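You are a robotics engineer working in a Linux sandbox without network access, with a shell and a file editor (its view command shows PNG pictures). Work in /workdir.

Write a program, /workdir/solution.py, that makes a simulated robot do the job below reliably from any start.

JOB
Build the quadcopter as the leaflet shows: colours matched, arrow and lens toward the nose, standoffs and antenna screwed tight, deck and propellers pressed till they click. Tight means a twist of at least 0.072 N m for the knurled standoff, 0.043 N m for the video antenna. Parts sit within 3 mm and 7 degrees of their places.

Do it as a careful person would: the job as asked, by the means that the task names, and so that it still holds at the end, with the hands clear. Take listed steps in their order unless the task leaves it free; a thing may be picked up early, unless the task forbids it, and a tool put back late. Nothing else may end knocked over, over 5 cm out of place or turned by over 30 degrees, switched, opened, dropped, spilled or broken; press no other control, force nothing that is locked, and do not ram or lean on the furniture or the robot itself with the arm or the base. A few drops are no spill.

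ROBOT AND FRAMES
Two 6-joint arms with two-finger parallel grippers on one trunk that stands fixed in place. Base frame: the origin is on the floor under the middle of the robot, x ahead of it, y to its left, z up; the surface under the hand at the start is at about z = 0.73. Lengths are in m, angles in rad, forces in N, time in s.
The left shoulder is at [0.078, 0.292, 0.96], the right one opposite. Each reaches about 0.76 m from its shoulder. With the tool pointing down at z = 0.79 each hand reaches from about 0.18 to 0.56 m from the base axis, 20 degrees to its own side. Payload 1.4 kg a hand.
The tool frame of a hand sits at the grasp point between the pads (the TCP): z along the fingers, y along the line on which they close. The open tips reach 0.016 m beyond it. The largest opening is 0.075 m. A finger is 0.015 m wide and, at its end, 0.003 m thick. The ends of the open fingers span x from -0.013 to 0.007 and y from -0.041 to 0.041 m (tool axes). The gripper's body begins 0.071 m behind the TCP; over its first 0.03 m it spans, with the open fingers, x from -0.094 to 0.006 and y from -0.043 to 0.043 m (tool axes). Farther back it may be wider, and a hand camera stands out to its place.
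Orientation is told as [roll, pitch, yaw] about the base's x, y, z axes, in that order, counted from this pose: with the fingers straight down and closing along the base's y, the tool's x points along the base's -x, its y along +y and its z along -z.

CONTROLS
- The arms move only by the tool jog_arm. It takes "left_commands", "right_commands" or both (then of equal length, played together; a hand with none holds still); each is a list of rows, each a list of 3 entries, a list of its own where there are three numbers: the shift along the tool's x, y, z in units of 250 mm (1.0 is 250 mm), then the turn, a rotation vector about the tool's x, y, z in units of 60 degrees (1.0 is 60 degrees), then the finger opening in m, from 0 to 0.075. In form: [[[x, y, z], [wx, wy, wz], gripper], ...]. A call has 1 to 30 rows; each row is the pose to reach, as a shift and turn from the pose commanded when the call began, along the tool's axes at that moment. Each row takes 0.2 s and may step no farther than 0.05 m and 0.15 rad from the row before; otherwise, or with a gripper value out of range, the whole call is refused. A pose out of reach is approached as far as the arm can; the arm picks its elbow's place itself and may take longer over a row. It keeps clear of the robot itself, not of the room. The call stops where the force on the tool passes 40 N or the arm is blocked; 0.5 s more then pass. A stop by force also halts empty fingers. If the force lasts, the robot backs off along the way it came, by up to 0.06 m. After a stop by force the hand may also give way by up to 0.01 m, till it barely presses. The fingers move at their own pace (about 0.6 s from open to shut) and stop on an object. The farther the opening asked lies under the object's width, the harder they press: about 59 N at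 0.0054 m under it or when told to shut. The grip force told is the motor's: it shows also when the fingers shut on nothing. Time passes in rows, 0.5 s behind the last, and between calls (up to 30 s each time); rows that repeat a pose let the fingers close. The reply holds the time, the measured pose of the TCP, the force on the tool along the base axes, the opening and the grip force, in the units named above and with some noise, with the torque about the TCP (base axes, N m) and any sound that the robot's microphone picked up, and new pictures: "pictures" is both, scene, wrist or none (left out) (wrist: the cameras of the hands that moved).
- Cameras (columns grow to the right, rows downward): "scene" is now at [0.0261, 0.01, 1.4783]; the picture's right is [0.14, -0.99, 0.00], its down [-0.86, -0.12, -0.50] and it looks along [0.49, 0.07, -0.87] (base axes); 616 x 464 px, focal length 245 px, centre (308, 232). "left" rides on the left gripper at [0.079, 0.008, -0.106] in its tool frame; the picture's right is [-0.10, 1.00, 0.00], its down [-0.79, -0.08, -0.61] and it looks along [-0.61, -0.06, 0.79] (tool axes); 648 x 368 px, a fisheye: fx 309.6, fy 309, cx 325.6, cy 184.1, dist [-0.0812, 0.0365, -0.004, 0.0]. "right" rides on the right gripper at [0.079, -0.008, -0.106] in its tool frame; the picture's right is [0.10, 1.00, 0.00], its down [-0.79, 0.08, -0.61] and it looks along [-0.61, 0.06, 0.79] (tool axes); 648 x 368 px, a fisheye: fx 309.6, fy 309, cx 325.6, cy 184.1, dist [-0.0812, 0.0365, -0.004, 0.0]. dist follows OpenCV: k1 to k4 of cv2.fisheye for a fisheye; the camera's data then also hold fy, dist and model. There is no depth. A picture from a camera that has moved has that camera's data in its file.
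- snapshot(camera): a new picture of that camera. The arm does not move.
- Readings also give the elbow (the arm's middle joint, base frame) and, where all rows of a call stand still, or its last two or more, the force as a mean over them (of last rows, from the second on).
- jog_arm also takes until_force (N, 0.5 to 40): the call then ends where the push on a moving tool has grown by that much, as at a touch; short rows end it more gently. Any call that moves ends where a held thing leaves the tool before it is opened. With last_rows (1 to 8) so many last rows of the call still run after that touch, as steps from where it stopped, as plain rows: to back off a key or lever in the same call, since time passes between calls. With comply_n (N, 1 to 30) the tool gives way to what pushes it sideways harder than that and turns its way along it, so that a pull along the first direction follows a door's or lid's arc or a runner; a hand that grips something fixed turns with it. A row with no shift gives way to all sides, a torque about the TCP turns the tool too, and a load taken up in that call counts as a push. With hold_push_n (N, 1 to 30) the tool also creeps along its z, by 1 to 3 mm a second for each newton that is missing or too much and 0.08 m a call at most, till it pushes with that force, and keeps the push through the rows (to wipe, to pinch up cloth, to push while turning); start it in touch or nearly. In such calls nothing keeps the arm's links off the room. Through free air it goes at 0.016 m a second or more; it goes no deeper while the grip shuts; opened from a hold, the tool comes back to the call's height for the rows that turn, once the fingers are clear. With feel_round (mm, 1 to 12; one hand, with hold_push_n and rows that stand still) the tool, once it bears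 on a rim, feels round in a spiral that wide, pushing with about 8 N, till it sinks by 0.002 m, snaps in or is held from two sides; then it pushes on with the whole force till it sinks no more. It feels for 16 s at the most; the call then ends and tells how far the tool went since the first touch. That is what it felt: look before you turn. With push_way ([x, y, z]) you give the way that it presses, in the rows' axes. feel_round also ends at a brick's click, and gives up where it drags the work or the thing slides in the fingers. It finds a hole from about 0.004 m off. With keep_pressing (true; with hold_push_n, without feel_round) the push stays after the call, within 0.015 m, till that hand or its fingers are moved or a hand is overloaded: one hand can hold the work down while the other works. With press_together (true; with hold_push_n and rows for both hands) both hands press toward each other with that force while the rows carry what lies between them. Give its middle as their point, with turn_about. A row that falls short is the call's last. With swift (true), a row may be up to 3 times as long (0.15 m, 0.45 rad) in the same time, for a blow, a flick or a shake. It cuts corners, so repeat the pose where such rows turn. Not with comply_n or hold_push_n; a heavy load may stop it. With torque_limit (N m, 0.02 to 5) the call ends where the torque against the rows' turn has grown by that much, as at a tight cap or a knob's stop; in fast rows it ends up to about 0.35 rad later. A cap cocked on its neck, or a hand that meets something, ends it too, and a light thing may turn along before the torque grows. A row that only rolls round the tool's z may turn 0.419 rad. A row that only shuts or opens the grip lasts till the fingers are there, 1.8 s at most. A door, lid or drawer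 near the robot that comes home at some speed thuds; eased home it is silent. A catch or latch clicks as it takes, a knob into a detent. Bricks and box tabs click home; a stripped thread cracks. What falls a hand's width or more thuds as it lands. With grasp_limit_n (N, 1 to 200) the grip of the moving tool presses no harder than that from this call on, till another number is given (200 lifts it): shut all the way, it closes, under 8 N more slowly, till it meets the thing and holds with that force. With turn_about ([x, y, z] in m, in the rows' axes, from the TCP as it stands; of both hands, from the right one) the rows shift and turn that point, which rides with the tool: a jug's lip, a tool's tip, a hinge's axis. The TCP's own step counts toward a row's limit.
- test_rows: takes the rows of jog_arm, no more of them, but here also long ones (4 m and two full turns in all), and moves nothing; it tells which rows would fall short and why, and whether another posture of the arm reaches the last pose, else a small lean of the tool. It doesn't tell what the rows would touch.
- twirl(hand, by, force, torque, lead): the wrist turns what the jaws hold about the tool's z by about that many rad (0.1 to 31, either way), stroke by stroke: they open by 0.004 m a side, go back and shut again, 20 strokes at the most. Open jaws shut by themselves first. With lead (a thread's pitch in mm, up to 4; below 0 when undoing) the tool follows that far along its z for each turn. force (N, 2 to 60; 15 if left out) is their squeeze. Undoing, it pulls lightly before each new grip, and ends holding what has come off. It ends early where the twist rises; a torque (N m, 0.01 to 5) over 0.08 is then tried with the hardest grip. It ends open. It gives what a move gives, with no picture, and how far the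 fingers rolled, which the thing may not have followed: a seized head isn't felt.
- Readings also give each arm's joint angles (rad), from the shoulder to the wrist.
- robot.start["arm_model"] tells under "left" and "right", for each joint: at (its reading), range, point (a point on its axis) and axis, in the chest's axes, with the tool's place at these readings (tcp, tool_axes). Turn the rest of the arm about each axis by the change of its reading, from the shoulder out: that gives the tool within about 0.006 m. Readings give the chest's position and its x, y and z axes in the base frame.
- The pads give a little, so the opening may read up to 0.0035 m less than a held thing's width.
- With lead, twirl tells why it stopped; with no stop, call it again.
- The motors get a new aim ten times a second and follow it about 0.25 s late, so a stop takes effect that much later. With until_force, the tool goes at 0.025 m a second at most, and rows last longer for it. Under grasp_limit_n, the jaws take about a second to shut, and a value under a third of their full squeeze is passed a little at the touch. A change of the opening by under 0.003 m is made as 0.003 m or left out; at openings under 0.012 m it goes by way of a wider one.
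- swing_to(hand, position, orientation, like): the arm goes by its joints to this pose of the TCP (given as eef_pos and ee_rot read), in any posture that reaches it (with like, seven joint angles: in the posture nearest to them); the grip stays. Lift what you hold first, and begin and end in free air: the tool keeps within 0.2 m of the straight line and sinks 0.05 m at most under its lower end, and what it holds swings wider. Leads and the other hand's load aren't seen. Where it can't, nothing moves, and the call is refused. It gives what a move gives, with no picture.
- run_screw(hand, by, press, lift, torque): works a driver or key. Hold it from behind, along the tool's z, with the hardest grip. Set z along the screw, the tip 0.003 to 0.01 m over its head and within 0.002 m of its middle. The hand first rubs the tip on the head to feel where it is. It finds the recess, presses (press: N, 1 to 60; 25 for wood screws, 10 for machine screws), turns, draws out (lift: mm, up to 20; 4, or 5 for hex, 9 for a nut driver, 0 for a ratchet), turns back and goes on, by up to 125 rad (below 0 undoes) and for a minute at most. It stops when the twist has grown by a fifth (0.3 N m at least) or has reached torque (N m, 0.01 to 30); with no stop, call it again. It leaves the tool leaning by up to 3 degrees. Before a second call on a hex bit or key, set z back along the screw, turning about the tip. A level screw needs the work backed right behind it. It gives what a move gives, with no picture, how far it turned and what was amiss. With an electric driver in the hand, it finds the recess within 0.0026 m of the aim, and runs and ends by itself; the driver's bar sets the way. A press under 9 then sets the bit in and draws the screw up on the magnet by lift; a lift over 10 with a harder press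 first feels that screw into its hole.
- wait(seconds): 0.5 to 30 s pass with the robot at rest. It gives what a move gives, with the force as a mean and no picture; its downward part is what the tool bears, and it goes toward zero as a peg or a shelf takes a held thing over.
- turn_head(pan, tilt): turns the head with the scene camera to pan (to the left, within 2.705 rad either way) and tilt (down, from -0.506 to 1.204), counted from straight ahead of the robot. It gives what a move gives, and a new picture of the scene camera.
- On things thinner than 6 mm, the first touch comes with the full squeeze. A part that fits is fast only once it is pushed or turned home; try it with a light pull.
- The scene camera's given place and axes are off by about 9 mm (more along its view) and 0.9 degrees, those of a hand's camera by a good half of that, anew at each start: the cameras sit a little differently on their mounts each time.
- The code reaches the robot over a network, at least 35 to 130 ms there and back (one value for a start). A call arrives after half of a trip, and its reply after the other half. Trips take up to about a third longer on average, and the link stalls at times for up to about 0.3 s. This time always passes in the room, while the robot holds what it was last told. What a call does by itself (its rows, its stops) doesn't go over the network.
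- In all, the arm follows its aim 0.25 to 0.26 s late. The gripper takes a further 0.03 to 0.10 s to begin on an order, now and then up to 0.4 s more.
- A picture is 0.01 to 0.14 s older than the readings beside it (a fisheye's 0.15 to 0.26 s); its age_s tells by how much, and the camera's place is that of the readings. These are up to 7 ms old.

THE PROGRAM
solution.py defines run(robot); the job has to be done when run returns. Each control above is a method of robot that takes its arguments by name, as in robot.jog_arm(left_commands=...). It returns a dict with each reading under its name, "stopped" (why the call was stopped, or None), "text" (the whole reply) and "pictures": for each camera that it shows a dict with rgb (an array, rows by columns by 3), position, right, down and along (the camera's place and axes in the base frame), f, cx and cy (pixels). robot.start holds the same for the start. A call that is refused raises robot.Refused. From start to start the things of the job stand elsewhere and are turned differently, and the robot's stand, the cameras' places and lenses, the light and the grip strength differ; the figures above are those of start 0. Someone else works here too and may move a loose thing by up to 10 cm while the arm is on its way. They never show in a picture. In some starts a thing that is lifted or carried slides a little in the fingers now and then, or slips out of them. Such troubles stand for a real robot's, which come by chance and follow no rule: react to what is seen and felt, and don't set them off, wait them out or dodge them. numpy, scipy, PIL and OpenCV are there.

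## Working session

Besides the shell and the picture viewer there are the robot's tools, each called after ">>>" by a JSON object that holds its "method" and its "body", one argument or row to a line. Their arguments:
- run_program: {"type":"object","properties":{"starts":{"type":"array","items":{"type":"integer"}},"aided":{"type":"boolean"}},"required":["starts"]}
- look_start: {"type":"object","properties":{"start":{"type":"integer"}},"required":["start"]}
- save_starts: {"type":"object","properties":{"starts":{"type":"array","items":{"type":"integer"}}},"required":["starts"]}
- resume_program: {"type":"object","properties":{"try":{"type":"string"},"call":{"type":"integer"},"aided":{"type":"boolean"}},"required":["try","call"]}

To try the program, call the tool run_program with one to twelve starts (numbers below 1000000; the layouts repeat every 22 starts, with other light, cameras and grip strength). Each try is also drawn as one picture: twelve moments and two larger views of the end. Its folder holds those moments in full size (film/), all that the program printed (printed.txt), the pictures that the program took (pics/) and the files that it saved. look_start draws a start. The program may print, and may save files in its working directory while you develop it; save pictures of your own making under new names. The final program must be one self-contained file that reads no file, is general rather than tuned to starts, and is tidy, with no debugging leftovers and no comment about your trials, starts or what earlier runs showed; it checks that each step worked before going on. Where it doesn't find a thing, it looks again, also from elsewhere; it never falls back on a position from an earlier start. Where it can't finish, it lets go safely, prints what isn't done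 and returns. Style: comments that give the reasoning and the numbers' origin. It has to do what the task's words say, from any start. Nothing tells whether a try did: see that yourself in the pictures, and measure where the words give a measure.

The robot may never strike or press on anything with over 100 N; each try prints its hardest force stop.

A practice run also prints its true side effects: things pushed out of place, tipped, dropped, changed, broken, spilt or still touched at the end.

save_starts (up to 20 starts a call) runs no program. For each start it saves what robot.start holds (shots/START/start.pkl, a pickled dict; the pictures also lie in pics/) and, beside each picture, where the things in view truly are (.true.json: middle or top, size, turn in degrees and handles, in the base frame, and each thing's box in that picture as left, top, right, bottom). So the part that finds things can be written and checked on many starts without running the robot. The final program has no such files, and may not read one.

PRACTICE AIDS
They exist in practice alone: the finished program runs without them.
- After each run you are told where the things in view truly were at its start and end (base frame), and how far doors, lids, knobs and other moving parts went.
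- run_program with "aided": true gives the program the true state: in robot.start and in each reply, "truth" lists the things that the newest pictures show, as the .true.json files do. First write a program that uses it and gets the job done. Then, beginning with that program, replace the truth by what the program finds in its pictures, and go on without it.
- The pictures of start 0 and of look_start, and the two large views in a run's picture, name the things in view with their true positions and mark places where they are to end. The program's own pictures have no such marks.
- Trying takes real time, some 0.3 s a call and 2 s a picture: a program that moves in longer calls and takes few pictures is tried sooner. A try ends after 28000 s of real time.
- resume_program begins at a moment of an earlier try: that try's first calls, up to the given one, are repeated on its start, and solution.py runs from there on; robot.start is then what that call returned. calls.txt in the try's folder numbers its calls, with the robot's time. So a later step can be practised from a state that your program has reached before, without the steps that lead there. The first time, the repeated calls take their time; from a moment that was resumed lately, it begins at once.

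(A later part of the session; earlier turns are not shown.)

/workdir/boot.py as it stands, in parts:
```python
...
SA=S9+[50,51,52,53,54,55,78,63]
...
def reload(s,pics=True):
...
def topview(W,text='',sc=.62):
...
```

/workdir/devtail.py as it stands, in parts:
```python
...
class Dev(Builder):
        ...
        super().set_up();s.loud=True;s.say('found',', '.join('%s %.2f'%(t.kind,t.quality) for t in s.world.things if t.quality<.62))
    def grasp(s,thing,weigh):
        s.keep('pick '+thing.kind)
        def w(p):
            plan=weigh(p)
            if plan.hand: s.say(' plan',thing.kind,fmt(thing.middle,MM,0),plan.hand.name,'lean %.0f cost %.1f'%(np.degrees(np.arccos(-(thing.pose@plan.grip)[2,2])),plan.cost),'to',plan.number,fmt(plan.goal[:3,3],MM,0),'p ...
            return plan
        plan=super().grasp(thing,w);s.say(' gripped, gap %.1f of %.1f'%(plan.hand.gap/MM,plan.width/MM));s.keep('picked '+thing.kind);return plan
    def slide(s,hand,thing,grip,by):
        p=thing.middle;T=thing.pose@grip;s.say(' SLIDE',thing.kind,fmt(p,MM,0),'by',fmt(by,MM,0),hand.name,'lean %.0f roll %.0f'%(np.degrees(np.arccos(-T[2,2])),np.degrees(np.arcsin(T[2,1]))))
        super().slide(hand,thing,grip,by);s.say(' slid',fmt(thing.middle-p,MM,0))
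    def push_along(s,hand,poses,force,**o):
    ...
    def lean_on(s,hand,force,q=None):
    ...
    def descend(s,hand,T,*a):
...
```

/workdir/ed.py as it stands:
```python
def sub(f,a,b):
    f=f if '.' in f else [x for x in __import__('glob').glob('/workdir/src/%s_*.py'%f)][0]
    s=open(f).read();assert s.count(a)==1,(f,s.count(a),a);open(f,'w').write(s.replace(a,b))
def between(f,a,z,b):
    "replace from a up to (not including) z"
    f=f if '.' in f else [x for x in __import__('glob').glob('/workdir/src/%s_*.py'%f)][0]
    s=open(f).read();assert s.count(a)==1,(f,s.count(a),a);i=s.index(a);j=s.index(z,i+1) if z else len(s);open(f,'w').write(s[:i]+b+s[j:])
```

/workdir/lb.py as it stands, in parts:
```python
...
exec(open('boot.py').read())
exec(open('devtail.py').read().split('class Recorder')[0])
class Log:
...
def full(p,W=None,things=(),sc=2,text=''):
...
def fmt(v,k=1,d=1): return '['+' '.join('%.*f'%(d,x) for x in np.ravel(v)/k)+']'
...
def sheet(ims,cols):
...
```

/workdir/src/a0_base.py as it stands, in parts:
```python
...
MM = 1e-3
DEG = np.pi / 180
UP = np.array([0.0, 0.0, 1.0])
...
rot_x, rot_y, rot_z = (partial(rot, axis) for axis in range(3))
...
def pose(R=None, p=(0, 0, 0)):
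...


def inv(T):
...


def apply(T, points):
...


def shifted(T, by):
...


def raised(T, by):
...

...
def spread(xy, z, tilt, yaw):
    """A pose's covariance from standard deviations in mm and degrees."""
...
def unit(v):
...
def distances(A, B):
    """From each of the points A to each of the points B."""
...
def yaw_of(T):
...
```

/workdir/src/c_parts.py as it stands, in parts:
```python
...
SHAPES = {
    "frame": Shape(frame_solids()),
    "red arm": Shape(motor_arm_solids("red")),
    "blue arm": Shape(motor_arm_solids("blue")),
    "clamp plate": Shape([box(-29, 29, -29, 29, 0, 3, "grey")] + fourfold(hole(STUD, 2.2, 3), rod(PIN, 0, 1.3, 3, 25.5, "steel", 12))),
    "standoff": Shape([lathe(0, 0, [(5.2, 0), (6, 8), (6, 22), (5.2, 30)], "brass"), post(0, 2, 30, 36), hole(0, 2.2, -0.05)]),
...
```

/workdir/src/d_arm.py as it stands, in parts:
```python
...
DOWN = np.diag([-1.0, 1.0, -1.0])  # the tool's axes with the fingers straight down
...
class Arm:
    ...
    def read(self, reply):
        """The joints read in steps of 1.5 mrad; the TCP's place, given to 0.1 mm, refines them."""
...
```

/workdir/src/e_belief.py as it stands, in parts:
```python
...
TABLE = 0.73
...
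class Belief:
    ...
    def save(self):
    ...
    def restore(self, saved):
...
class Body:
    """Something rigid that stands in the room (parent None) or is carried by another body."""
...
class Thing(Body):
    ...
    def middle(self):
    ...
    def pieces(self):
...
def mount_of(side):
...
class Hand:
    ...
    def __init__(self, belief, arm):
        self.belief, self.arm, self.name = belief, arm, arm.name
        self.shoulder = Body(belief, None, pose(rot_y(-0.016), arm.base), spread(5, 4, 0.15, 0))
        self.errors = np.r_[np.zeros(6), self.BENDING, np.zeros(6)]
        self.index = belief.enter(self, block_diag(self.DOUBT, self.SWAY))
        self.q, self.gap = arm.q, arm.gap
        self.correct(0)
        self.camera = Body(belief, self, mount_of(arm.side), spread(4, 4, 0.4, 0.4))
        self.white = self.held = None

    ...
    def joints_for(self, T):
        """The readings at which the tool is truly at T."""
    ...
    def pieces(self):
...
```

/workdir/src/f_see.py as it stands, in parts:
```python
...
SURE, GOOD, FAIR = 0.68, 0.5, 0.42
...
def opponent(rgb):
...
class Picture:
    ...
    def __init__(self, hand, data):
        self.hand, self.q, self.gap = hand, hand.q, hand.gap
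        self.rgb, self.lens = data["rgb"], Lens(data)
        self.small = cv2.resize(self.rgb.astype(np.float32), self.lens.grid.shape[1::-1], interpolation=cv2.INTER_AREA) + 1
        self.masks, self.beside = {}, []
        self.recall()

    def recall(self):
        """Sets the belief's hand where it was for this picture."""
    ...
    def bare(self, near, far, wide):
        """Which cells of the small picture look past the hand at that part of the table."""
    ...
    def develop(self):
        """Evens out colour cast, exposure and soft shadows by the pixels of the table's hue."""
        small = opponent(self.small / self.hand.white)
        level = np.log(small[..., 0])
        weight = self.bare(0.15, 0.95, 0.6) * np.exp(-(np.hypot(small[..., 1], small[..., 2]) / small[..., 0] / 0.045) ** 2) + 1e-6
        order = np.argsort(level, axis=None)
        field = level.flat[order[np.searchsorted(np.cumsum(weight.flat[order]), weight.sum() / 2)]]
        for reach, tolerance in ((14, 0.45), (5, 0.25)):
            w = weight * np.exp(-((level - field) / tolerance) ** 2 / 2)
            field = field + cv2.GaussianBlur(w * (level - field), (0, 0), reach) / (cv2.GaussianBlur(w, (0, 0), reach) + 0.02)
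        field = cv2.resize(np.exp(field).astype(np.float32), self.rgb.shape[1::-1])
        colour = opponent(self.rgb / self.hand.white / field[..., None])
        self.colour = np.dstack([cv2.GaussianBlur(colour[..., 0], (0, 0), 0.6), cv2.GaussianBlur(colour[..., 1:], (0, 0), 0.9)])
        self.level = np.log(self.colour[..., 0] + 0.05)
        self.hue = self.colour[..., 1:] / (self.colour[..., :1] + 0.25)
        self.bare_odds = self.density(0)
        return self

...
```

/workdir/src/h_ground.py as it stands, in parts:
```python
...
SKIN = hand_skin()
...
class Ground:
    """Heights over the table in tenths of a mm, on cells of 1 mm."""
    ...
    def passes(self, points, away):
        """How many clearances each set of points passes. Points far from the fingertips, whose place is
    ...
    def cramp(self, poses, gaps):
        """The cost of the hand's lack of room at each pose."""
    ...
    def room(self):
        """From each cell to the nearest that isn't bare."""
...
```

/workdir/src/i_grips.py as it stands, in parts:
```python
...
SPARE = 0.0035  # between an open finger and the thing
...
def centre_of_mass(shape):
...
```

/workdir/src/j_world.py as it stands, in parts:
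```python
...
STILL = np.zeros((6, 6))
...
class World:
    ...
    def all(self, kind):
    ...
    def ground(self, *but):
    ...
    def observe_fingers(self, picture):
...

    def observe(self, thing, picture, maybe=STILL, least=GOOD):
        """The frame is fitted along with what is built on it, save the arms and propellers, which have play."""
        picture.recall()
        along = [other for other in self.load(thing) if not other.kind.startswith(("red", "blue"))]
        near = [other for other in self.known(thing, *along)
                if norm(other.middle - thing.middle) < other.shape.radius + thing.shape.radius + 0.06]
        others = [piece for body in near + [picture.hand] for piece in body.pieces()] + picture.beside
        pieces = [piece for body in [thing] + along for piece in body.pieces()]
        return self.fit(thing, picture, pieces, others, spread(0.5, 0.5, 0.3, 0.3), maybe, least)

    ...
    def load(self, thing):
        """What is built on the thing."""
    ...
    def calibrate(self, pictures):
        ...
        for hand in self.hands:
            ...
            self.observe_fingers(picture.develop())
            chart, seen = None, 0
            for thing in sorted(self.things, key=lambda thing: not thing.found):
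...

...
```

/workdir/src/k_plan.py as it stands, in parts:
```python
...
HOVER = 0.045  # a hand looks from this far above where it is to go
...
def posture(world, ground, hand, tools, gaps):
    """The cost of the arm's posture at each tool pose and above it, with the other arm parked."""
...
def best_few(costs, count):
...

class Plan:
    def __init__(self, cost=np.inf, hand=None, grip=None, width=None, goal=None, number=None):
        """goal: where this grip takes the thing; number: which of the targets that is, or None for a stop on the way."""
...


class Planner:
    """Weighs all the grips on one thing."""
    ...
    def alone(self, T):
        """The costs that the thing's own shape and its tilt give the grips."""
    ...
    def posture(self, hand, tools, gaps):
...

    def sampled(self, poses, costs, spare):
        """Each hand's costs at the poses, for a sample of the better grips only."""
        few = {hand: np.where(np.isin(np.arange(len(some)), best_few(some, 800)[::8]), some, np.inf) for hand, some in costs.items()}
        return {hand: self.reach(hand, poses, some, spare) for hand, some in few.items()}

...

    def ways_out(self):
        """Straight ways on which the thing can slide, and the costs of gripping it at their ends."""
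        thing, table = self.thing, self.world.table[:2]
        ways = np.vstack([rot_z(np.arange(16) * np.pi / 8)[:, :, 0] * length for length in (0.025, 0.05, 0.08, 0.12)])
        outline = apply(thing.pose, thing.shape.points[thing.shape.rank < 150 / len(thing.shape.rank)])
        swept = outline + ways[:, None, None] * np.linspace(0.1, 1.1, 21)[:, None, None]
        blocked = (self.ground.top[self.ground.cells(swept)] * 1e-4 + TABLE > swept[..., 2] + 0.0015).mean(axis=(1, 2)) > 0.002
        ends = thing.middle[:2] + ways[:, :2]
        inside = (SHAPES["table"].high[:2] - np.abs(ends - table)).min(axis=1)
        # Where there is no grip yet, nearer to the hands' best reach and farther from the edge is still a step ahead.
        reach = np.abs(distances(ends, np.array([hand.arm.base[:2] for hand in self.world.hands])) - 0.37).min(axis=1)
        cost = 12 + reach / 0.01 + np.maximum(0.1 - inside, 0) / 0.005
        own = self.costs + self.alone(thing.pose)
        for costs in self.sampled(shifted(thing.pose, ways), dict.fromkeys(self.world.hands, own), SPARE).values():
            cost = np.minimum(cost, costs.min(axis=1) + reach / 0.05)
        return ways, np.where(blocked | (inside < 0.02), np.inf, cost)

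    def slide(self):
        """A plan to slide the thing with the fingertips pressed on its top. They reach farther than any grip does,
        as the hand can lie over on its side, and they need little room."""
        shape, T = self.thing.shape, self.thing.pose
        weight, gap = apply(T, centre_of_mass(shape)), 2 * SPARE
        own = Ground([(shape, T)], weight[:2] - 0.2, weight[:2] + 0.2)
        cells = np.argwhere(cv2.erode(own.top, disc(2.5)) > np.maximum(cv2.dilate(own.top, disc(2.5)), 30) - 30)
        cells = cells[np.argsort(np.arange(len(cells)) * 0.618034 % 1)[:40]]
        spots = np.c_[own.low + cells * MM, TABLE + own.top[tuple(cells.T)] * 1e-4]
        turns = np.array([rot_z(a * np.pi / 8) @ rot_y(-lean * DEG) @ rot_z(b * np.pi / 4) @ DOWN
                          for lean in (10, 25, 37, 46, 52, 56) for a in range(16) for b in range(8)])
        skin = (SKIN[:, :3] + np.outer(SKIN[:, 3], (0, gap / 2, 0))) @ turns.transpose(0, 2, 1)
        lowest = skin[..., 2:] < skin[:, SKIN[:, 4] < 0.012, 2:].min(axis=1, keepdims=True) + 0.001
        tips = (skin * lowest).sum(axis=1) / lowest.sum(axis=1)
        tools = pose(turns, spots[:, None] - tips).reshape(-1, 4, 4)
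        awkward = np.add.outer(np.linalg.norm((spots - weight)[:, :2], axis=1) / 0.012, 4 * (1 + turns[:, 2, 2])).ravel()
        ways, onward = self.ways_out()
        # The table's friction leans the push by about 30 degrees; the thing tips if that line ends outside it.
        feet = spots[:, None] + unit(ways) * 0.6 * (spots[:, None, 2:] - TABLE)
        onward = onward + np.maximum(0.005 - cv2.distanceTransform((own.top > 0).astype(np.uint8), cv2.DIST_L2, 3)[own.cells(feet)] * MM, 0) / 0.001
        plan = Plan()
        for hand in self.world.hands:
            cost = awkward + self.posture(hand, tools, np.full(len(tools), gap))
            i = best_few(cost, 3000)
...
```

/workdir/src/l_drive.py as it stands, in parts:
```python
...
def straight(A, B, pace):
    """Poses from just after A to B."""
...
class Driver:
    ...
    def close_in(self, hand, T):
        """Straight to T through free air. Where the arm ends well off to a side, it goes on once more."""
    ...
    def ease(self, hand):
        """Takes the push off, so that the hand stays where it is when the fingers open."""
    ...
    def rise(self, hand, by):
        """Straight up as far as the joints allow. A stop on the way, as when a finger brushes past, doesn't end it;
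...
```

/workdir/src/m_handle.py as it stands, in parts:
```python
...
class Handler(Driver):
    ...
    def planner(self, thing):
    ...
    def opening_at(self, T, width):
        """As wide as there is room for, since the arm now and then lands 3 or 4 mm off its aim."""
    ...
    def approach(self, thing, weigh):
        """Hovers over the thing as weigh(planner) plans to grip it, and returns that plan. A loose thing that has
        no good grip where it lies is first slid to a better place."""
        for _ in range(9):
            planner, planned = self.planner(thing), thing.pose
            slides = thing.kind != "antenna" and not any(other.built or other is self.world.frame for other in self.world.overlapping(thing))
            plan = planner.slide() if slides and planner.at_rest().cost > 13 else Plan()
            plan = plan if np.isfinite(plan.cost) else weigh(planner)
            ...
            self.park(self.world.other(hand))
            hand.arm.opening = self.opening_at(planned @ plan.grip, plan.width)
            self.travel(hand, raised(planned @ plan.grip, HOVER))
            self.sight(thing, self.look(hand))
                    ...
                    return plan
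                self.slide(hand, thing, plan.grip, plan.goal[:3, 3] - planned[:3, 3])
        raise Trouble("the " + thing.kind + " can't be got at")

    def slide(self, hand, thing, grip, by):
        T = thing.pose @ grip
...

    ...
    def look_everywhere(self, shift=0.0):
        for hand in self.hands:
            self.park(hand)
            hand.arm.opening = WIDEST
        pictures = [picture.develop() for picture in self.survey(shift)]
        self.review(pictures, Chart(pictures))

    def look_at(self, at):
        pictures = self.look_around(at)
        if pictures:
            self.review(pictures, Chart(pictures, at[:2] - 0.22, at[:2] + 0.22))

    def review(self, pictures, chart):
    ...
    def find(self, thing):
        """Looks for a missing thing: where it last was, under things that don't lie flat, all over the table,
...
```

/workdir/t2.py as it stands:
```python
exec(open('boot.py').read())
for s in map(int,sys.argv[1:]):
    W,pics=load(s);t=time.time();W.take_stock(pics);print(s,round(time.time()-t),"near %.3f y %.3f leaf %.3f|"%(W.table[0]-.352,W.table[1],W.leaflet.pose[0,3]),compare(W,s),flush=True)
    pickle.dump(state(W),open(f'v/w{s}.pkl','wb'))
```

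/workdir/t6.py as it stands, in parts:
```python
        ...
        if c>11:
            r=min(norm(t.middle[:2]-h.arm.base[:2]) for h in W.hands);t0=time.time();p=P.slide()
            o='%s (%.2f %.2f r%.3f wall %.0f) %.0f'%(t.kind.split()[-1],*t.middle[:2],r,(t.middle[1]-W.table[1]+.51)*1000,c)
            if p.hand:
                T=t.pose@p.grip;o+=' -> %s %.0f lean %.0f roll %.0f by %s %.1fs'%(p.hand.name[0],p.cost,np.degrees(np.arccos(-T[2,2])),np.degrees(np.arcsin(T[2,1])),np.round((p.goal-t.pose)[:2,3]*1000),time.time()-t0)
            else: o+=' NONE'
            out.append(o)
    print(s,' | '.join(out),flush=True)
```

```bash
cd /workdir && cat > t8.py <<'EOF'
exec(open('lb.py').read())
# finger calibration: multi-start on each survey
for s,run in [(21,'016'),(47,None),(20,'016'),(70,'016')]+[(s,None) for s in SA[12:]]:
    W,pics=load(s,run)
    for hand in W.hands:
        cells=[]
        for p in pics:
            if p.hand is hand: p.recall();cells.append(p.small[p.bare(.33,.62,.42)])
        cells=np.vstack(cells);hand.white=np.median(cells/cells.mean(axis=1,keepdims=True),axis=0).astype(np.float32)
    for hand in W.hands:
        ps=[p for p in pics if p.hand is hand]
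        for p in ps: p.recall();p.develop()
        st=W.belief.save();c0=hand.camera.local.copy();out=[]
        for along in np.arange(-21,15,7)*MM:
            W.belief.restore(st);hand.camera.local=c0@pose(None,(0,0,along))
            q=W.observe_fingers(ps[0]).quality;out.append('%.2f%s'%(q,fmt(c0[:3,:3].T@(hand.camera.local-c0)[:3,3],MM,0)))
        print(s,hand.name[0],*out,flush=True)
        W.belief.restore(st)
EOF
./py t8.py
```

```text
21 l 0.49[-0 -0 -21] 0.47[0 0 -14] 0.52[6 5 -3] 0.51[-3 6 1] 0.83[-0 3 13] 0.83[0 3 13]
21 r 0.53[8 -8 -20] 0.55[7 -9 -12] 0.82[4 -10 0] 0.82[4 -10 0] 0.81[3 -10 0] 0.57[-0 -10 11]
47 l 0.53[-3 7 -25] 0.57[-6 6 -9] 0.87[-8 5 -1] 0.86[-8 5 -1] 0.86[-8 5 -0] 0.87[-8 5 -0]
47 r 0.54[6 1 -22] 0.53[5 -0 -14] 0.53[3 -1 -8] 0.54[2 -1 -3] 0.84[-2 -3 11] 0.84[-2 -3 11]
20 l 0.49[-0 -0 -21] 0.84[3 0 -10] 0.84[3 0 -9] 0.83[3 0 -9] 0.83[3 0 -9] 0.45[-0 -0 14]
20 r 0.48[0 -0 -21] 0.79[-2 0 -5] 0.79[-2 0 -4] 0.79[-2 0 -4] 0.79[-2 0 -4] 0.60[-1 -0 -0]
70 l 0.91[-1 5 -13] 0.91[-0 5 -13] 0.91[-0 5 -12] 0.91[-0 4 -12] 0.54[3 -1 0] 0.55[6 1 14]
70 r 0.57[-3 -2 -21] 0.78[0 -3 -11] 0.76[0 -3 -11] 0.77[0 -3 -10] 0.64[-0 -5 -5] 0.48[0 -0 14]
50 l 0.43[-0 -0 -21] 0.51[2 0 -13] 0.62[-1 2 -5] 0.75[-1 -1 2] 0.75[-1 -1 2] 0.75[-1 -1 3]
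50 r 0.52[4 -4 -21] 0.54[2 -4 -14] 0.54[0 -5 -6] 0.83[-3 -6 4] 0.83[-3 -6 4] 0.83[-3 -6 5]
51 l 0.51[-7 1 -21] 0.54[-5 1 -14] 0.89[-2 0 -2] 0.89[-2 0 -2] 0.89[-2 0 -1] 0.89[-2 0 -1]
51 r 0.44[0 -0 -21] 0.43[-0 0 -14] 0.42[-0 0 -7] 0.52[9 2 4] 0.43[0 -0 7] 0.78[4 1 17]
52 l 0.52[-9 5 -21] 0.55[3 4 -19] 0.88[-3 2 3] 0.88[-3 2 3] 0.88[-3 2 3] 0.88[-3 2 3]
52 r 0.48[0 -0 -21] 0.50[-0 0 -14] 0.55[4 6 -6] 0.85[0 5 7] 0.85[0 5 7] 0.85[1 5 7]
53 l 0.52[-5 -1 -20] 0.87[-1 -2 -2] 0.87[-1 -2 -2] 0.87[-1 -2 -1] 0.87[-1 -2 -1] 0.86[-0 -2 -1]
53 r 0.51[5 3 -23] 0.51[5 2 -20] 0.82[1 1 -6] 0.82[1 1 -6] 0.82[1 1 -5] 0.57[1 -0 2]
54 l 0.44[-0 -0 -21] 0.55[-3 -1 -12] 0.77[-5 -2 -5] 0.77[-5 -2 -4] 0.77[-5 -2 -4] 0.48[-0 -0 14]
54 r 0.52[4 -4 -20] 0.52[2 -4 -15] 0.83[-3 -5 3] 0.83[-3 -5 3] 0.84[-3 -5 3] 0.83[-3 -5 3]
55 l 0.54[-2 1 -18] 0.54[-2 1 -17] 0.54[-0 0 -9] 0.89[4 -1 4] 0.89[4 -1 5] 0.88[4 -1 5]
55 r 0.56[2 -3 -21] 0.59[0 -4 -13] 0.87[-3 -4 -3] 0.86[-3 -4 -3] 0.86[-3 -4 -3] 0.58[-2 -5 5]
78 l 0.54[-4 -2 -13] 0.80[-3 -3 -6] 0.80[-3 -3 -6] 0.81[-2 -3 -5] 0.81[-2 -3 -5] 0.51[4 -4 14]
78 r 0.54[14 -0 -23] 0.51[11 -1 -13] 0.53[9 -3 -3] 0.78[5 -4 6] 0.77[5 -4 6] 0.77[5 -4 7]
63 l 0.86[-1 -0 -11] 0.85[-0 -0 -11] 0.86[-0 -0 -11] 0.86[-0 -1 -10] 0.86[-0 -1 -10] 0.45[-0 -0 14]
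63 r 0.52[6 -0 -22] 0.52[5 -1 -16] 0.53[2 -2 -6] 0.54[1 -3 -0] 0.86[-2 -3 10] 0.86[-2 -3 11]
```

```bash
cd /workdir && cat > e1.py <<'EOF'
from ed import *
sub('j','''    def observe(self, thing, picture, maybe=STILL, least=GOOD):
''','''    def find_fingers(self, hand, pictures):
        """A camera may sit 20 mm off along its view, and a fit that starts 10 mm off holds on to one finger only."""
        before, tries = self.belief.save(), []
        for along in np.arange(-21, 22, 7) * MM:
            self.belief.restore(before)
            hand.camera.local = hand.camera.local @ pose(None, (0, 0, along))
            tries.append((sum(self.observe_fingers(picture).quality for picture in pictures) - abs(along), self.belief.save()))
        self.belief.restore(max(tries, key=lambda entry: entry[0])[1])

    def observe(self, thing, picture, maybe=STILL, least=GOOD):
''')
between('j','''        for hand in self.hands:
            cells = []''','''            chart, seen = None, 0''','''        for hand in self.hands:
            own, cells = [picture for picture in pictures if picture.hand is hand], []
            for picture in own:
                picture.recall()
                cells.append(picture.small[picture.bare(0.33, 0.62, 0.42)])
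            cells = np.vstack(cells)
            hand.white = np.median(cells / cells.mean(axis=1, keepdims=True), axis=0).astype(np.float32)
            self.find_fingers(hand, [picture.develop() for picture in own[:2]])
        for picture in pictures:
            self.observe_fingers(picture.develop())
''')
sub('f','''        small = opponent(self.small / self.hand.white)
''','''        self.recall()
        small = opponent(self.small / self.hand.white)
''')
sub('e','''        self.camera = Body(belief, self, mount_of(arm.side), spread(4, 4, 0.4, 0.4))
''','''        self.camera = Body(belief, self, mount_of(arm.side), spread(4.5, 4.5, 0.4, 0.4))
''')
EOF
./py e1.py; grep -n "develop()" src/*.py; (./py t2.py 44 45 46 47 48 49 57 58 59 60 > v/t2a.txt 2>&1 &) ; ./py t2.py 61 62 50 51 52 53 54 55 78 63 > v/t2b.txt 2>&1; sleep 20; cat v/t2a.txt v/t2b.txt
```

```text
src/j_world.py:257:            self.find_fingers(hand, [picture.develop() for picture in own[:2]])
src/j_world.py:259:            self.observe_fingers(picture.develop())
src/l_drive.py:192:        picture = self.shoot(hand).develop()
src/m_handle.py:224:        pictures = [picture.develop() for picture in self.survey(shift)]
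44 37 near 0.239 y 0.078 leaf 0.703| 
45 31 near 0.158 y -0.021 leaf 0.593| decd 0.61
46 35 near 0.155 y -0.027 leaf 0.544| flight controller MISSING, powb 0.65
47 28 near 0.239 y 0.018 leaf 0.720| 
48 25 near 0.287 y 0.069 leaf 0.733| 
49 26 near 0.185 y -0.027 leaf 0.624| 
57 28 near 0.230 y 0.069 leaf 0.691| 
58 24 near 0.248 y 0.030 leaf 0.684| 
59 26 near 0.236 y -0.075 leaf 0.704| power board MISSING
60 27 near 0.185 y 0.027 leaf 0.654| 
61 36 near 0.194 y 0.078 leaf 0.670| 
62 25 near 0.239 y -0.024 leaf 0.676| 
50 27 near 0.230 y -0.072 leaf 0.686| 
51 29 near 0.233 y 0.078 leaf 0.683| 
52 27 near 0.236 y -0.033 leaf 0.720| powb 0.59
53 32 near 0.227 y 0.072 leaf 0.680| blua 0.82 OFF 196/-25, recr 0.93 OFF 20/1
54 27 near 0.239 y 0.075 leaf 0.680| 
55 27 near 0.176 y 0.066 leaf 0.660| 
78 26 near 0.290 y -0.075 leaf 0.715| 
63 38 near 0.179 y 0.024 leaf 0.670| clamp plate MISSING
```

```bash
cd /workdir && cat > e1.py <<'EOF'
from ed import *
between('k','''    def ways_out(self):''',None,'''    def ways_out(self):
        """Straight ways on which the thing can slide, by direction and length, and the costs of gripping it at their ends."""
        thing, table = self.thing, self.world.table[:2]
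        ways = (rot_z(np.arange(16) * np.pi / 8)[:, None, :, 0] * np.array([0.03, 0.05, 0.08, 0.12])[:, None]).reshape(-1, 3)
        outline = apply(thing.pose, thing.shape.points[thing.shape.rank < 150 / len(thing.shape.rank)])
        swept = outline + ways[:, None, None] * np.linspace(0.1, 1.1, 21)[:, None, None]
        blocked = (self.ground.top[self.ground.cells(swept)] * 1e-4 + TABLE > swept[..., 2] + 0.0015).mean(axis=(1, 2)) > 0.002
        ends = thing.middle[:2] + ways[:, :2]
        inside = (SHAPES["table"].high[:2] - np.abs(ends - table)).min(axis=1)
        # Where there is no grip yet, nearer to the hands' best reach and farther from the edge is still a step ahead.
        reach = np.abs(distances(ends, np.array([hand.arm.base[:2] for hand in self.world.hands])) - 0.37).min(axis=1)
        cost = 12 + reach / 0.01 + np.maximum(0.1 - inside, 0) / 0.005
        own = self.costs + self.alone(thing.pose)
        for costs in self.sampled(shifted(thing.pose, ways), dict.fromkeys(self.world.hands, own), SPARE).values():
            cost = np.minimum(cost, costs.min(axis=1) + reach / 0.05)
        return ways.reshape(16, 4, 3), np.where(blocked | (inside < 0.02), np.inf, cost).reshape(16, 4)

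    def hooks(self, way):
        """Tool poses at which the fingers reach down behind the thing, to draw it along that way, and their costs: the
        farther they would have to rise to slip over it, also when they land up to 6 mm short, and the more nearly they
        bear in line with its weight, the better."""
        shape, T = self.thing.shape, self.thing.pose
        weight, near = apply(T, centre_of_mass(shape)), SKIN[:, 4] < 0.03
        own = Ground([(shape, T)], weight[:2] - 0.2, weight[:2] + 0.2)
        spots = np.r_[weight[:2], TABLE] - np.outer(np.arange(-0.01, shape.radius + 0.025, 0.002), way)
        lifts = own.top[own.cells(RAKE_SKIN[:, None, near] + spots[:, None])] * 1e-4 - RAKE_SKIN[:, None, near, 2]
        lift = np.maximum(lifts.max(axis=2), 0.002)
        short = np.stack([np.pad(lift, ((0, 0), (k, 0)), "edge")[:, :len(spots)] for k in range(11)])
        cost = np.tensordot((4, 4, 3, 1), np.exp((short[:4] - short.max(axis=0)) / 0.003), 1)
        i, j = np.nonzero((cost < 8.5) & (np.arange(len(spots)) <= (cost - 2 * spots @ way / 0.01).argmin(axis=1)[:, None]))
        bearing = lifts[i, j - 4] > lift[i, j - 4, None] - 0.001
        aside = np.abs((np.cross(RAKE_SKIN[i][:, near], way)[..., 2] * bearing).sum(axis=1)) / np.maximum(bearing.sum(axis=1), 1)
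        at = spots[j] + lift[i, j, None] * UP
        clear = own.passes(RAKE_SKIN[i][:, ~near] + at[:, None], 0 * SKIN[~near, 4]) > 1
        return shifted(RAKES[i], at)[clear], (cost[i, j] + aside / 0.003 + 2 * (1 + RAKES[i, 2, 2]))[clear]

    def rake(self):
        """A plan to draw the thing along the table with the fingers behind it. They reach farther so than any grip
        does, as the hand can lie over on its side, and they need little room."""
        plan, (ways, onward) = Plan(), self.ways_out()
        for k in best_few(onward.min(axis=1), 7):
            tools, awkward = self.hooks(unit(ways[k, 0]))
            for hand in self.world.hands:
                cost = awkward + self.posture(hand, tools, np.full(len(tools), RAKE_GAP))
                i = best_few(cost, 1000)
                cost = cost[i] + self.ground.cramp(tools[i], RAKE_GAP)
                for T, first in zip(tools[i[best_few(cost, 15)]], np.sort(cost)):
                    ends = shifted(T, ways[k])
                    total = (first + onward[k] + posture(self.world, self.ground, hand, ends, RAKE_GAP) / 2
                             + np.maximum(self.ground.cramp(ends, RAKE_GAP), self.ground.cramp(shifted(T, ways[k] / 2), RAKE_GAP)))
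                    if total.min() < plan.cost:
                        plan = Plan(total.min(), hand, inv(self.thing.pose) @ T, 0.0, shifted(self.thing.pose, ways[k, total.argmin()]))
        return plan
''')
sub('k','''class Plan:
''','''def rakes():
    """The tool's poses, leaning every way, that have the lowest fingertip at the origin; and the hand's skin at each."""
    turns = np.array([rot_z(a * np.pi / 12) @ rot_y(-lean * DEG) @ rot_z(b * np.pi / 4) @ DOWN
                      for lean in (10, 25, 37, 46, 52, 57) for a in range(24) for b in range(8)])
    skin = (SKIN[:, :3] + np.outer(SKIN[:, 3], (0, RAKE_GAP / 2, 0))) @ turns.transpose(0, 2, 1)
    heights = np.where(SKIN[:, 4] < 0.012, skin[..., 2], np.inf)
    lowest = (heights < heights.min(axis=1, keepdims=True) + 0.001)[..., None]
    tips = (skin * lowest).sum(axis=1) / lowest.sum(axis=1)
    keep = (skin[..., 2] - tips[:, 2:]).min(axis=1) > -0.015
    return pose(turns, -tips)[keep], (skin - tips[:, None])[keep].astype(np.float32)


RAKE_GAP = 0.012
RAKES, RAKE_SKIN = rakes()


class Plan:
''')
sub('m','''        no good grip where it lies is first slid to a better place."""''','''        no good grip where it lies is first raked to a better place."""''')
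sub('m','''            slides = thing.kind''','''            loose = thing.kind''')
sub('m','''plan = planner.slide() if slides and''','''plan = planner.rake() if loose and''')
sub('m','''            hand.arm.opening = self.opening_at(planned @ plan.grip, plan.width)
''','''            hand.arm.opening = self.opening_at(planned @ plan.grip, plan.width) if plan.width else RAKE_GAP
''')
sub('m','self.slide(hand, thing, plan.grip','self.rake(hand, thing, plan.grip')
between('m','''    def slide(self, hand, thing, grip, by):''','''    def grasp(''','''    def rake(self, hand, thing, grip, by):
        """A light push keeps the fingers down. The thing may turn or stay behind, so it is then looked for anew."""
        T = thing.pose @ grip
        self.shunned.append((thing, hand, T))
        self.close_in(hand, raised(T, 0.015))
        self.descend(hand, T, 0.002)
        start = pose(T[:3, :3], hand.pose[:3, 3])
        self.lean_on(hand, 2.5)
        thing.local, thing.found = shifted(thing.pose, by), False
        self.push_along(hand, straight(start, shifted(start, by), 0.005), 2.5)
        self.ease(hand)
        self.rise(hand, HOVER)
        self.find(thing)

''')
sub('devtail.py','def slide(s,','def rake(s,');sub('devtail.py','super().slide(','super().rake(')
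sub('t6.py','P.slide()','P.rake()')
sub('t6.py','''np.round((p.goal-t.pose)[:2,3]*1000),time.time()-t0)''','''np.round((p.goal-t.pose)[:2,3]*1000),time.time()-t0)
                way=unit((p.goal-t.pose)[:3,3]);sk=apply(T,SKIN[:,:3]+np.outer(SKIN[:,3],(0,RAKE_GAP/2,0)));own=Ground(t.pieces(),t.middle[:2]-.2,t.middle[:2]+.2)
                o+=' tip z %.1f rise'%((sk[:,2].min()-TABLE)/MM)+str([round(float((own.top[own.cells(sk+way*d*MM)]*1e-4+TABLE-sk[:,2]).max()/MM)) for d in (0,2,4,6,10,16)])''')
EOF
./py e1.py; (./py t6.py 44 45 46 47 48 49 57 58 59 60 > v/t2a.txt 2>&1 &) ; ./py t6.py 61 62 50 51 52 53 54 55 78 63 > v/t2b.txt 2>&1; sleep 10; cat v/t2a.txt v/t2b.txt
```

```text
44 
45 
46 board (0.18 -0.12 r0.215 wall 418) inf NONE
47 receiver (0.76 -0.39 r0.703 wall 99) inf -> r 19 lean 57 roll -57 by [-120.    0.] 5.1s tip z 22.6 rise[0, 1, 2, 3, 5, 6]
48 standoff (0.66 -0.43 r0.612 wall 14) inf -> r 28 lean 46 roll -31 by [-111.   46.] 4.9s tip z 8.8 rise[0, -2, -4, -6, -9, -9]
49 
57 
58 
59 
60 camera (0.66 -0.43 r0.611 wall 51) inf -> r 7 lean 46 roll -46 by [-35.  35.] 5.1s tip z 12.4 rise[-2, 2, 4, 4, 8, 10]
61 battery (0.51 -0.40 r0.464 wall 35) inf -> r 14 lean 25 roll -17 by [-46.  19.] 5.9s tip z 18.3 rise[0, 2, 3, 6, 9, 9]
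62 
50 controller (0.76 -0.40 r0.710 wall 178) inf -> r 44 lean 57 roll 57 by [-111.   46.] 4.7s tip z 8.5 rise[0, 1, 1, 1, 3, 3] | standoff (0.37 -0.56 r0.402 wall 24) 14 -> r 4 lean 46 roll -46 by [-35.  35.] 6.5s tip z 2.6 rise[0, 1, 3, 4, 6, 9]
51 standoff (0.74 -0.28 r0.679 wall 154) inf -> r 13 lean 52 roll 34 by [-80.   0.] 5.0s tip z 4.9 rise[0, 1, 1, 3, 5, 7]
52 board (0.74 -0.48 r0.704 wall 66) inf -> r 49 lean 57 roll 57 by [-74.  31.] 4.2s tip z 5.5 rise[0, 0, 2, 3, 3, 3] | standoff (0.46 -0.51 r0.451 wall 32) 11 -> r 8 lean 46 roll -31 by [-11.  28.] 5.5s tip z 2.0 rise[0, 2, 4, 6, 9, 9] | standoff (0.33 -0.53 r0.352 wall 14) 16 -> r 9 lean 37 roll -37 by [-19.  46.] 5.8s tip z 5.7 rise[-1, 1, 3, 5, 6, 4]
53 standoff (0.69 -0.30 r0.625 wall 142) 12 -> r 8 lean 37 roll -37 by [-111.   46.] 5.7s tip z 2.0 rise[-2, 0, 2, 5, 8, 10]
54 
55 
78 controller (0.76 -0.37 r0.703 wall 219) inf -> r 40 lean 57 roll -57 by [-85.  85.] 5.0s tip z 4.5 rise[0, 0, 1, 4, 4, 7]
63 
```

```bash
cd /workdir && cat > e1.py <<'EOF'
from ed import *
sub('k','np.exp((short[:4] - short.max(axis=0)) / 0.003), 1)','np.exp((short - np.maximum.accumulate(short[::-1])[::-1])[:4] / 0.003), 1)')
EOF
./py e1.py; cat > t9.py <<'EOF'
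exec(open('boot.py').read())
for s,kind in ((50,'flight controller'),(52,'power board'),(78,'flight controller'),(47,'receiver'),(48,'standoff')):
    W,_=reload(s,False);t=max(W.all(kind),key=lambda t:t.middle[0]);P=Planner(W,t);ways,onward=P.ways_out()
    print(s,kind,t.middle.round(3),'yaw',round(yaw_of(t.pose)/DEG),'table',W.table.round(3));print(' onward',onward.min(axis=1).round(0))
    h=W.hands[1]
    for k in range(4,13):
        tools,awk=P.hooks(unit(ways[k,0]));po=P.posture(h,tools,np.full(len(tools),RAKE_GAP));i=best_few(awk+po,1000);cr=P.ground.cramp(tools[i],RAKE_GAP)
        if not len(i): continue
        j=(awk[i]+po[i]+cr).argmin();T=tools[i[j]];ends=shifted(T,ways[k])
        print('  ',k,len(tools),len(i),'awk %.1f post %.1f cramp %.1f'%(awk[i[j]],po[i[j]],cr[j]),'q',h.joints_for(T).round(2),'lean %.0f'%np.degrees(np.arccos(-T[2,2])),'ends',posture(W,P.ground,h,ends,RAKE_GAP).round(0),P.ground.cramp(ends,RAKE_GAP).round(0),onward[k].round(0))
EOF
./py t9.py
```

```text
50 flight controller [ 0.76 -0.4   0.74] yaw -58 table [ 0.58 -0.07  0.73]
 onward [49. 49. 48. 47. 45. 42. 40. 34. 34. 36. 41. 45. 47. 48. 48. 49.]
   4 4348 91 awk 2.2 post 0.0 cramp 0.3 q [-0.2   1.45  0.73  0.05  1.84  1.76] lean 52 ends [0. 0. 0. 0.] [ 0.  1. inf inf] [46. 45. 45. 45.]
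   5 4583 59 awk 2.3 post 0.0 cramp 0.2 q [-0.18  1.5   0.7  -0.06  1.87  1.75] lean 57 ends [0. 0. 0. 0.] [ 1.  2. inf inf] [45. 44. 42. inf]
   6 4593 24 awk 2.6 post 1.3 cramp 0.2 q [-0.16  1.6   0.48  0.06  1.89  1.76] lean 57 ends [0. 0. 0. 0.] [ 1.  1. inf inf] [44. 42. 40. inf]
   7 4284 5 awk 7.5 post 1.1 cramp 0.0 q [-0.14  1.58  0.5   0.07  1.91  1.77] lean 57 ends [0. 0. 0. 0.] [0. 1. 0. 0.] [43. 41. 38. 34.]
   8 4385 4 awk 6.9 post 1.2 cramp 1.6 q [-0.17  1.58  0.49  0.08  1.22 -1.84] lean 57 ends [0. 0. 0. 0.] [inf  1.  0. inf] [43. 41. 38. 34.]
   9 4571 19 awk 3.9 post 1.0 cramp 0.1 q [-0.17  1.59  0.51  0.02  1.67  1.6 ] lean 57 ends [inf inf inf inf] [ 0.  0. inf inf] [43. 42. 39. 36.]
   10 4591 45 awk 2.5 post 0.2 cramp 0.8 q [-0.08  1.52  0.64  0.    1.95  1.81] lean 57 ends [ 0.  0. inf inf] [ 1.  0. inf inf] [44. 43. 42. 41.]
   11 4297 80 awk 2.2 post 0.1 cramp 0.8 q [-0.13  1.49  0.65  0.07  1.69  1.64] lean 52 ends [0. 0. 0. 0.] [0. 0. 0. 0.] [45. 45. 45. 51.]
   12 4375 107 awk 1.2 post 0.1 cramp 0.5 q [-0.14  1.46  0.63  0.22  1.67  1.64] lean 46 ends [ 1. inf inf inf] [0. 0. 0. 0.] [47. 47. 48. 57.]
52 power board [ 0.74 -0.48  0.73] yaw 113 table [ 0.59 -0.03  0.73]
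 onward [55. 52. 48. 46. 43. 39. 39. 38. 41. 52. 55. 57. 59. 60. 59. 58.]
   4 4013 103 awk 5.3 post 1.4 cramp 0.6 q [-0.2   1.55  0.47  0.1   1.81 -0.54] lean 57 ends [0. 0. 0. 0.] [inf inf  2. inf] [46. 44. 44. 43.]
   5 4123 66 awk 3.6 post 0.8 cramp 1.7 q [-0.24  1.46  0.78 -0.06  1.99  1.96] lean 57 ends [ 1.  1. inf inf] [ 0.  4. inf inf] [45. 43. 41. 39.]
   6 4036 43 awk 4.6 post 1.2 cramp 0.8 q [-0.22  1.53  0.61  0.03  2.    1.97] lean 57 ends [ 1.  1. inf inf] [ 0.  7. inf inf] [45. 41. 39. inf]
   7 3817 27 awk 5.3 post 2.0 cramp 0.0 q [-0.2   1.58  0.51  0.1   2.02  1.98] lean 57 ends [1. 1. 1. 1.] [ 0.  2.  4. inf] [47. 44. 38. inf]
   8 4035 41 awk 4.2 post 0.3 cramp 0.9 q [-0.25  1.55  0.6  -0.03  1.77  1.79] lean 57 ends [ 0. inf inf inf] [ 1.  1. inf inf] [49. 47. 45. 41.]
   9 4164 68 awk 3.1 post 0.0 cramp 0.2 q [-0.23  1.49  0.73 -0.1   1.79  1.8 ] lean 57 ends [ 0. inf inf inf] [ 1.  4. inf inf] [52. 52. 52. inf]
   10 4039 89 awk 2.3 post 0.1 cramp 0.3 q [-0.21  1.47  0.69  0.05  1.78  1.83] lean 52 ends [ 0.  0.  0. inf] [ 1. inf inf inf] [55. 57. inf inf]
   11 3814 112 awk 2.1 post 0.3 cramp 0.2 q [-0.21  1.45  0.64  0.22  1.77  1.86] lean 46 ends [ 0.  0. inf inf] [ 1. inf inf inf] [57. inf inf inf]
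   12 4009 151 awk 1.8 post 0.0 cramp 0.2 q [-0.28  1.39  0.78  0.12  1.53  1.63] lean 46 ends [ 0. inf inf inf] [inf inf inf inf] [59. inf inf inf]
78 flight controller [ 0.76 -0.37  0.74] yaw -141 table [ 0.64 -0.07  0.73]
 onward [48. 48. 47. 46. 45. 43. 37. 34. 33. 35. 38. 43. 46. 47. 48. 48.]
   4 4298 148 awk 1.4 post 0.5 cramp 0.2 q [-0.17  1.43  0.69  0.25  1.27 -1.91] lean 46 ends [0. 0. 0. 0.] [ 0.  0.  1. inf] [45. 45. inf inf]
   5 4645 126 awk 2.0 post 0.0 cramp 0.1 q [-0.18  1.45  0.74  0.03  1.64  1.58] lean 52 ends [0. 0. 0. 0.] [0. 0. 0. 1.] [44. 43. inf inf]
   6 4596 86 awk 2.0 post 0.1 cramp 0.3 q [-0.16  1.49  0.73 -0.04  1.23 -1.84] lean 57 ends [0. 0. 0. 0.] [ 1.  1.  1. inf] [43. 42. 39. 37.]
   7 4462 47 awk 3.7 post 0.4 cramp 0.0 q [-0.13  1.54  0.59  0.03  1.25 -1.83] lean 57 ends [0. 0. 0. 0.] [ 0.  1.  7. inf] [42. 41. 38. 34.]
   8 4243 35 awk 2.3 post 0.5 cramp 0.7 q [-0.11  1.55  0.57  0.03  1.27 -1.81] lean 57 ends [0. 0. 0. 0.] [ 0.  2. inf inf] [42. 40. 37. 33.]
   9 4657 67 awk 3.6 post 0.0 cramp 0.7 q [-0.09  1.47  0.75 -0.06  1.29 -1.8 ] lean 57 ends [0. 0. 0. 0.] [ 0. inf inf  1.] [43. 41. 38. 35.]
   10 4610 103 awk 1.8 post 0.1 cramp 0.2 q [-0.15  1.52  0.66 -0.05  1.45  1.46] lean 57 ends [0. 0. 0. 0.] [ 0.  0. inf inf] [43. 42. 41. 38.]
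   11 4425 155 awk 1.6 post 0.0 cramp 0.3 q [-0.13  1.48  0.68  0.06  1.47  1.46] lean 52 ends [0. 0. 0. 0.] [ 0.  1. inf inf] [45. 44. 43. 43.]
   12 4250 161 awk 1.2 post 0.0 cramp 0.2 q [-0.07  1.37  0.82  0.14  1.72  1.67] lean 46 ends [ 0.  0.  0. inf] [ 0.  0.  0. inf] [46. 46. 47. 48.]
47 receiver [ 0.76 -0.39  0.75] yaw 151 table [0.59 0.02 0.73]
 onward [48. 48. 47. 46. 45. 40. 36. 34. 10. 45. 48. 50. 52. 53. 52. 51.]
   4 5123 107 awk 1.8 post 0.0 cramp 0.0 q [-0.13  1.37  0.8   0.01  1.85  1.01] lean 57 ends [0. 0. 0. 0.] [1. 2. 4. 2.] [45. 45. 45. 45.]
   5 5020 90 awk 1.4 post 0.1 cramp 0.3 q [-0.14  1.46  0.64  0.08  1.85  1.01] lean 57 ends [0. 0. 0. 0.] [ 1.  0.  2. inf] [44. 43. 42. 40.]
   6 5030 80 awk 1.9 post 0.0 cramp 0.0 q [-0.15  1.44  0.76 -0.03  1.84  1.79] lean 57 ends [0. 0. 0. 0.] [0. 0. 0. 0.] [43. 41. 39. 36.]
   7 5050 63 awk 1.8 post 0.0 cramp 0.0 q [-0.13  1.48  0.68  0.02  1.86  1.8 ] lean 57 ends [0. 0. 0. 0.] [ 0.  2.  4. inf] [42. 40. 38. 34.]
   8 4979 62 awk 2.2 post 0.0 cramp 0.0 q [-0.18  1.47  0.7  -0.03  1.6   1.62] lean 57 ends [0. 0. 0. 0.] [ 0.  1. inf inf] [42. 40. 38. 10.]
   9 5346 84 awk 1.9 post 0.6 cramp 0.0 q [-0.11  1.49  0.55  0.1   1.44 -0.84] lean 57 ends [0. 0. 0. 0.] [ 2.  7. inf inf] [45. 45. 45. 45.]
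   10 5393 109 awk 1.4 post 0.0 cramp 0.3 q [-0.07  1.44  0.7   0.09  1.48 -1.61] lean 52 ends [0. 0. 0. 0.] [inf inf inf inf] [48. 50. 52. inf]
   11 5305 144 awk 1.8 post 0.0 cramp 0.0 q [-0.13  1.38  0.8  -0.03  1.64  0.86] lean 57 ends [ 0.  0. inf inf] [ 0. inf inf inf] [50. 54. 59. inf]
   12 5442 176 awk 1.6 post 0.0 cramp 0.0 q [-0.13  1.4   0.69  0.15  1.63  0.87] lean 52 ends [ 0.  1. inf inf] [ 0. inf inf inf] [52. 56. inf inf]
48 standoff [ 0.66 -0.43  0.74] yaw -159 table [0.64 0.07 0.73]
 onward [inf 54. 21. 39. 35. 16. 14. 13. inf inf inf inf inf inf inf inf]
   4 5569 325 awk 7.6 post 0.0 cramp 1.6 q [-0.08  1.23  0.95  0.26  2.07 -0.2 ] lean 46 ends [0. 0. 0. 0.] [inf inf inf inf] [47. 43. 36. 35.]
   5 5307 320 awk 4.1 post 0.0 cramp 1.6 q [-0.06  1.22  1.07  0.07  2.13 -0.24] lean 52 ends [0. 0. 0. 0.] [inf inf inf inf] [16. 41. inf inf]
   6 5127 304 awk 2.2 post 0.0 cramp 0.8 q [-0.07  1.3   0.83  0.32  2.07 -0.2 ] lean 46 ends [0. 0. 0. 0.] [inf inf inf inf] [47. 14. 36. inf]
   7 5074 297 awk 1.7 post 0.0 cramp 1.8 q [-0.06  1.32  0.79  0.34  2.07 -0.19] lean 46 ends [0. 0. 0. 0.] [inf inf inf  1.] [48. 45. 13. 15.]
   8 5107 330 awk 2.0 post 0.0 cramp 3.7 q [-0.09  1.2   1.06  0.1   1.89 -0.43] lean 46 ends [0. 0. 0. 0.] [4. 4. 4. 4.] [inf inf inf inf]
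   9 5440 381 awk 2.1 post 0.1 cramp 1.8 q [-0.09  1.33  0.7   0.48  1.83 -0.39] lean 37 ends [ 0.  0.  0. inf] [inf inf inf inf] [inf inf inf inf]
   10 5593 415 awk 1.8 post 0.1 cramp 1.9 q [-0.08  1.34  0.69  0.49  1.84 -0.37] lean 37 ends [ 0.  0. inf inf] [inf inf inf inf] [inf inf inf inf]
   11 4766 326 awk 1.6 post 0.0 cramp 0.9 q [-0.18  1.11  1.24 -0.03  1.45 -0.08] lean 46 ends [inf inf inf inf] [inf inf inf inf] [inf inf inf inf]
   12 5609 420 awk 1.7 post 0.0 cramp 0.9 q [-0.17  1.16  1.05  0.27  1.48 -0.09] lean 37 ends [inf inf inf inf] [inf inf inf inf] [inf inf inf inf]
```

```bash
cd /workdir && cat > e1.py <<'EOF'
from ed import *
sub('k','''    def sampled(self, poses, costs, spare):
        """Each hand's costs at the poses, for a sample of the better grips only."""
        few = {hand: np.where(np.isin(np.arange(len(some)), best_few(some, 800)[::8]), some, np.inf) for hand, some in costs.items()}
''','''    def sampled(self, poses, costs, spare, among=800):
        """Each hand's costs at the poses, for a sample of the better grips only."""
        few = {hand: np.where(np.isin(np.arange(len(some)), best_few(some, among)[::7]), some, np.inf) for hand, some in costs.items()}
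''')
sub('k','dict.fromkeys(self.world.hands, own), SPARE).values():','dict.fromkeys(self.world.hands, own), SPARE, 3000).values():')
sub('k','cost = 12 + reach / 0.01 + np.maximum','cost = 12 + reach / 0.015 + np.maximum')
sub('k','(cost[i, j] + aside / 0.003','(2 * cost[i, j] + aside / 0.003')
EOF
./py e1.py; (./py t6.py 44 45 46 47 48 49 57 58 59 60 > v/t2a.txt 2>&1 &) ; ./py t6.py 61 62 50 51 52 53 54 55 78 63 > v/t2b.txt 2>&1; sleep 3; cat v/t2a.txt v/t2b.txt | grep '('
cat > e2.py <<'EOF'
exec(open('lb.py').read())
sheet([topview(reload(s,False)[0],str(s),.5) for s in (46,47,48,50,52,78)],2)
EOF
./py e2.py
```

```text
46 board (0.18 -0.12 r0.215 wall 418) inf NONE
47 receiver (0.76 -0.39 r0.703 wall 99) inf -> r 10 lean 57 roll 57 by [-85.  85.] 5.2s tip z 18.0 rise[0, 3, 4, 5, 6, 10]
48 standoff (0.66 -0.43 r0.612 wall 14) inf -> r 35 lean 46 roll -31 by [-74.  31.] 4.9s tip z 5.7 rise[0, 2, 3, 4, 6, 3]
60 camera (0.66 -0.43 r0.611 wall 51) inf -> r 8 lean 46 roll -46 by [-35.  35.] 5.6s tip z 12.4 rise[-2, 2, 4, 4, 8, 10]
61 battery (0.51 -0.40 r0.464 wall 35) inf -> r 15 lean 52 roll 34 by [30.  0.] 6.3s tip z 18.9 rise[0, 0, 0, 0, 8, 9]
50 controller (0.76 -0.40 r0.710 wall 178) inf -> r 23 lean 57 roll 57 by [-111.   46.] 4.9s tip z 8.5 rise[0, 1, 1, 1, 3, 3] | standoff (0.37 -0.56 r0.402 wall 24) 14 -> r 5 lean 37 roll -37 by [-19.  46.] 5.7s tip z 2.0 rise[-2, -1, 2, 3, 7, 10]
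51 standoff (0.74 -0.28 r0.679 wall 154) inf -> r 14 lean 46 roll 46 by [-57. -57.] 4.7s tip z 1.8 rise[0, 1, 3, 5, 8, 10]
52 board (0.74 -0.48 r0.704 wall 66) inf -> r 24 lean 57 roll 57 by [-35.  35.] 4.5s tip z 1.8 rise[0, 0, 1, 3, 4, 7] | standoff (0.46 -0.51 r0.451 wall 32) 11 -> r 9 lean 46 roll -31 by [11. 28.] 5.7s tip z 2.0 rise[-2, -2, 1, 4, 8, 9] | standoff (0.33 -0.53 r0.352 wall 14) 16 -> r 10 lean 37 roll -37 by [-57.  57.] 5.6s tip z 3.5 rise[0, 2, 4, 5, 8, 8]
53 standoff (0.69 -0.30 r0.625 wall 142) 12 -> r 9 lean 37 roll 25 by [-57.  57.] 5.6s tip z 1.5 rise[-2, -2, 1, 5, 8, 10]
78 controller (0.76 -0.37 r0.703 wall 219) inf -> r 12 lean 52 roll -52 by [-85.  85.] 5.4s tip z 1.8 rise[-1, 2, 2, 3, 6, 9]
```

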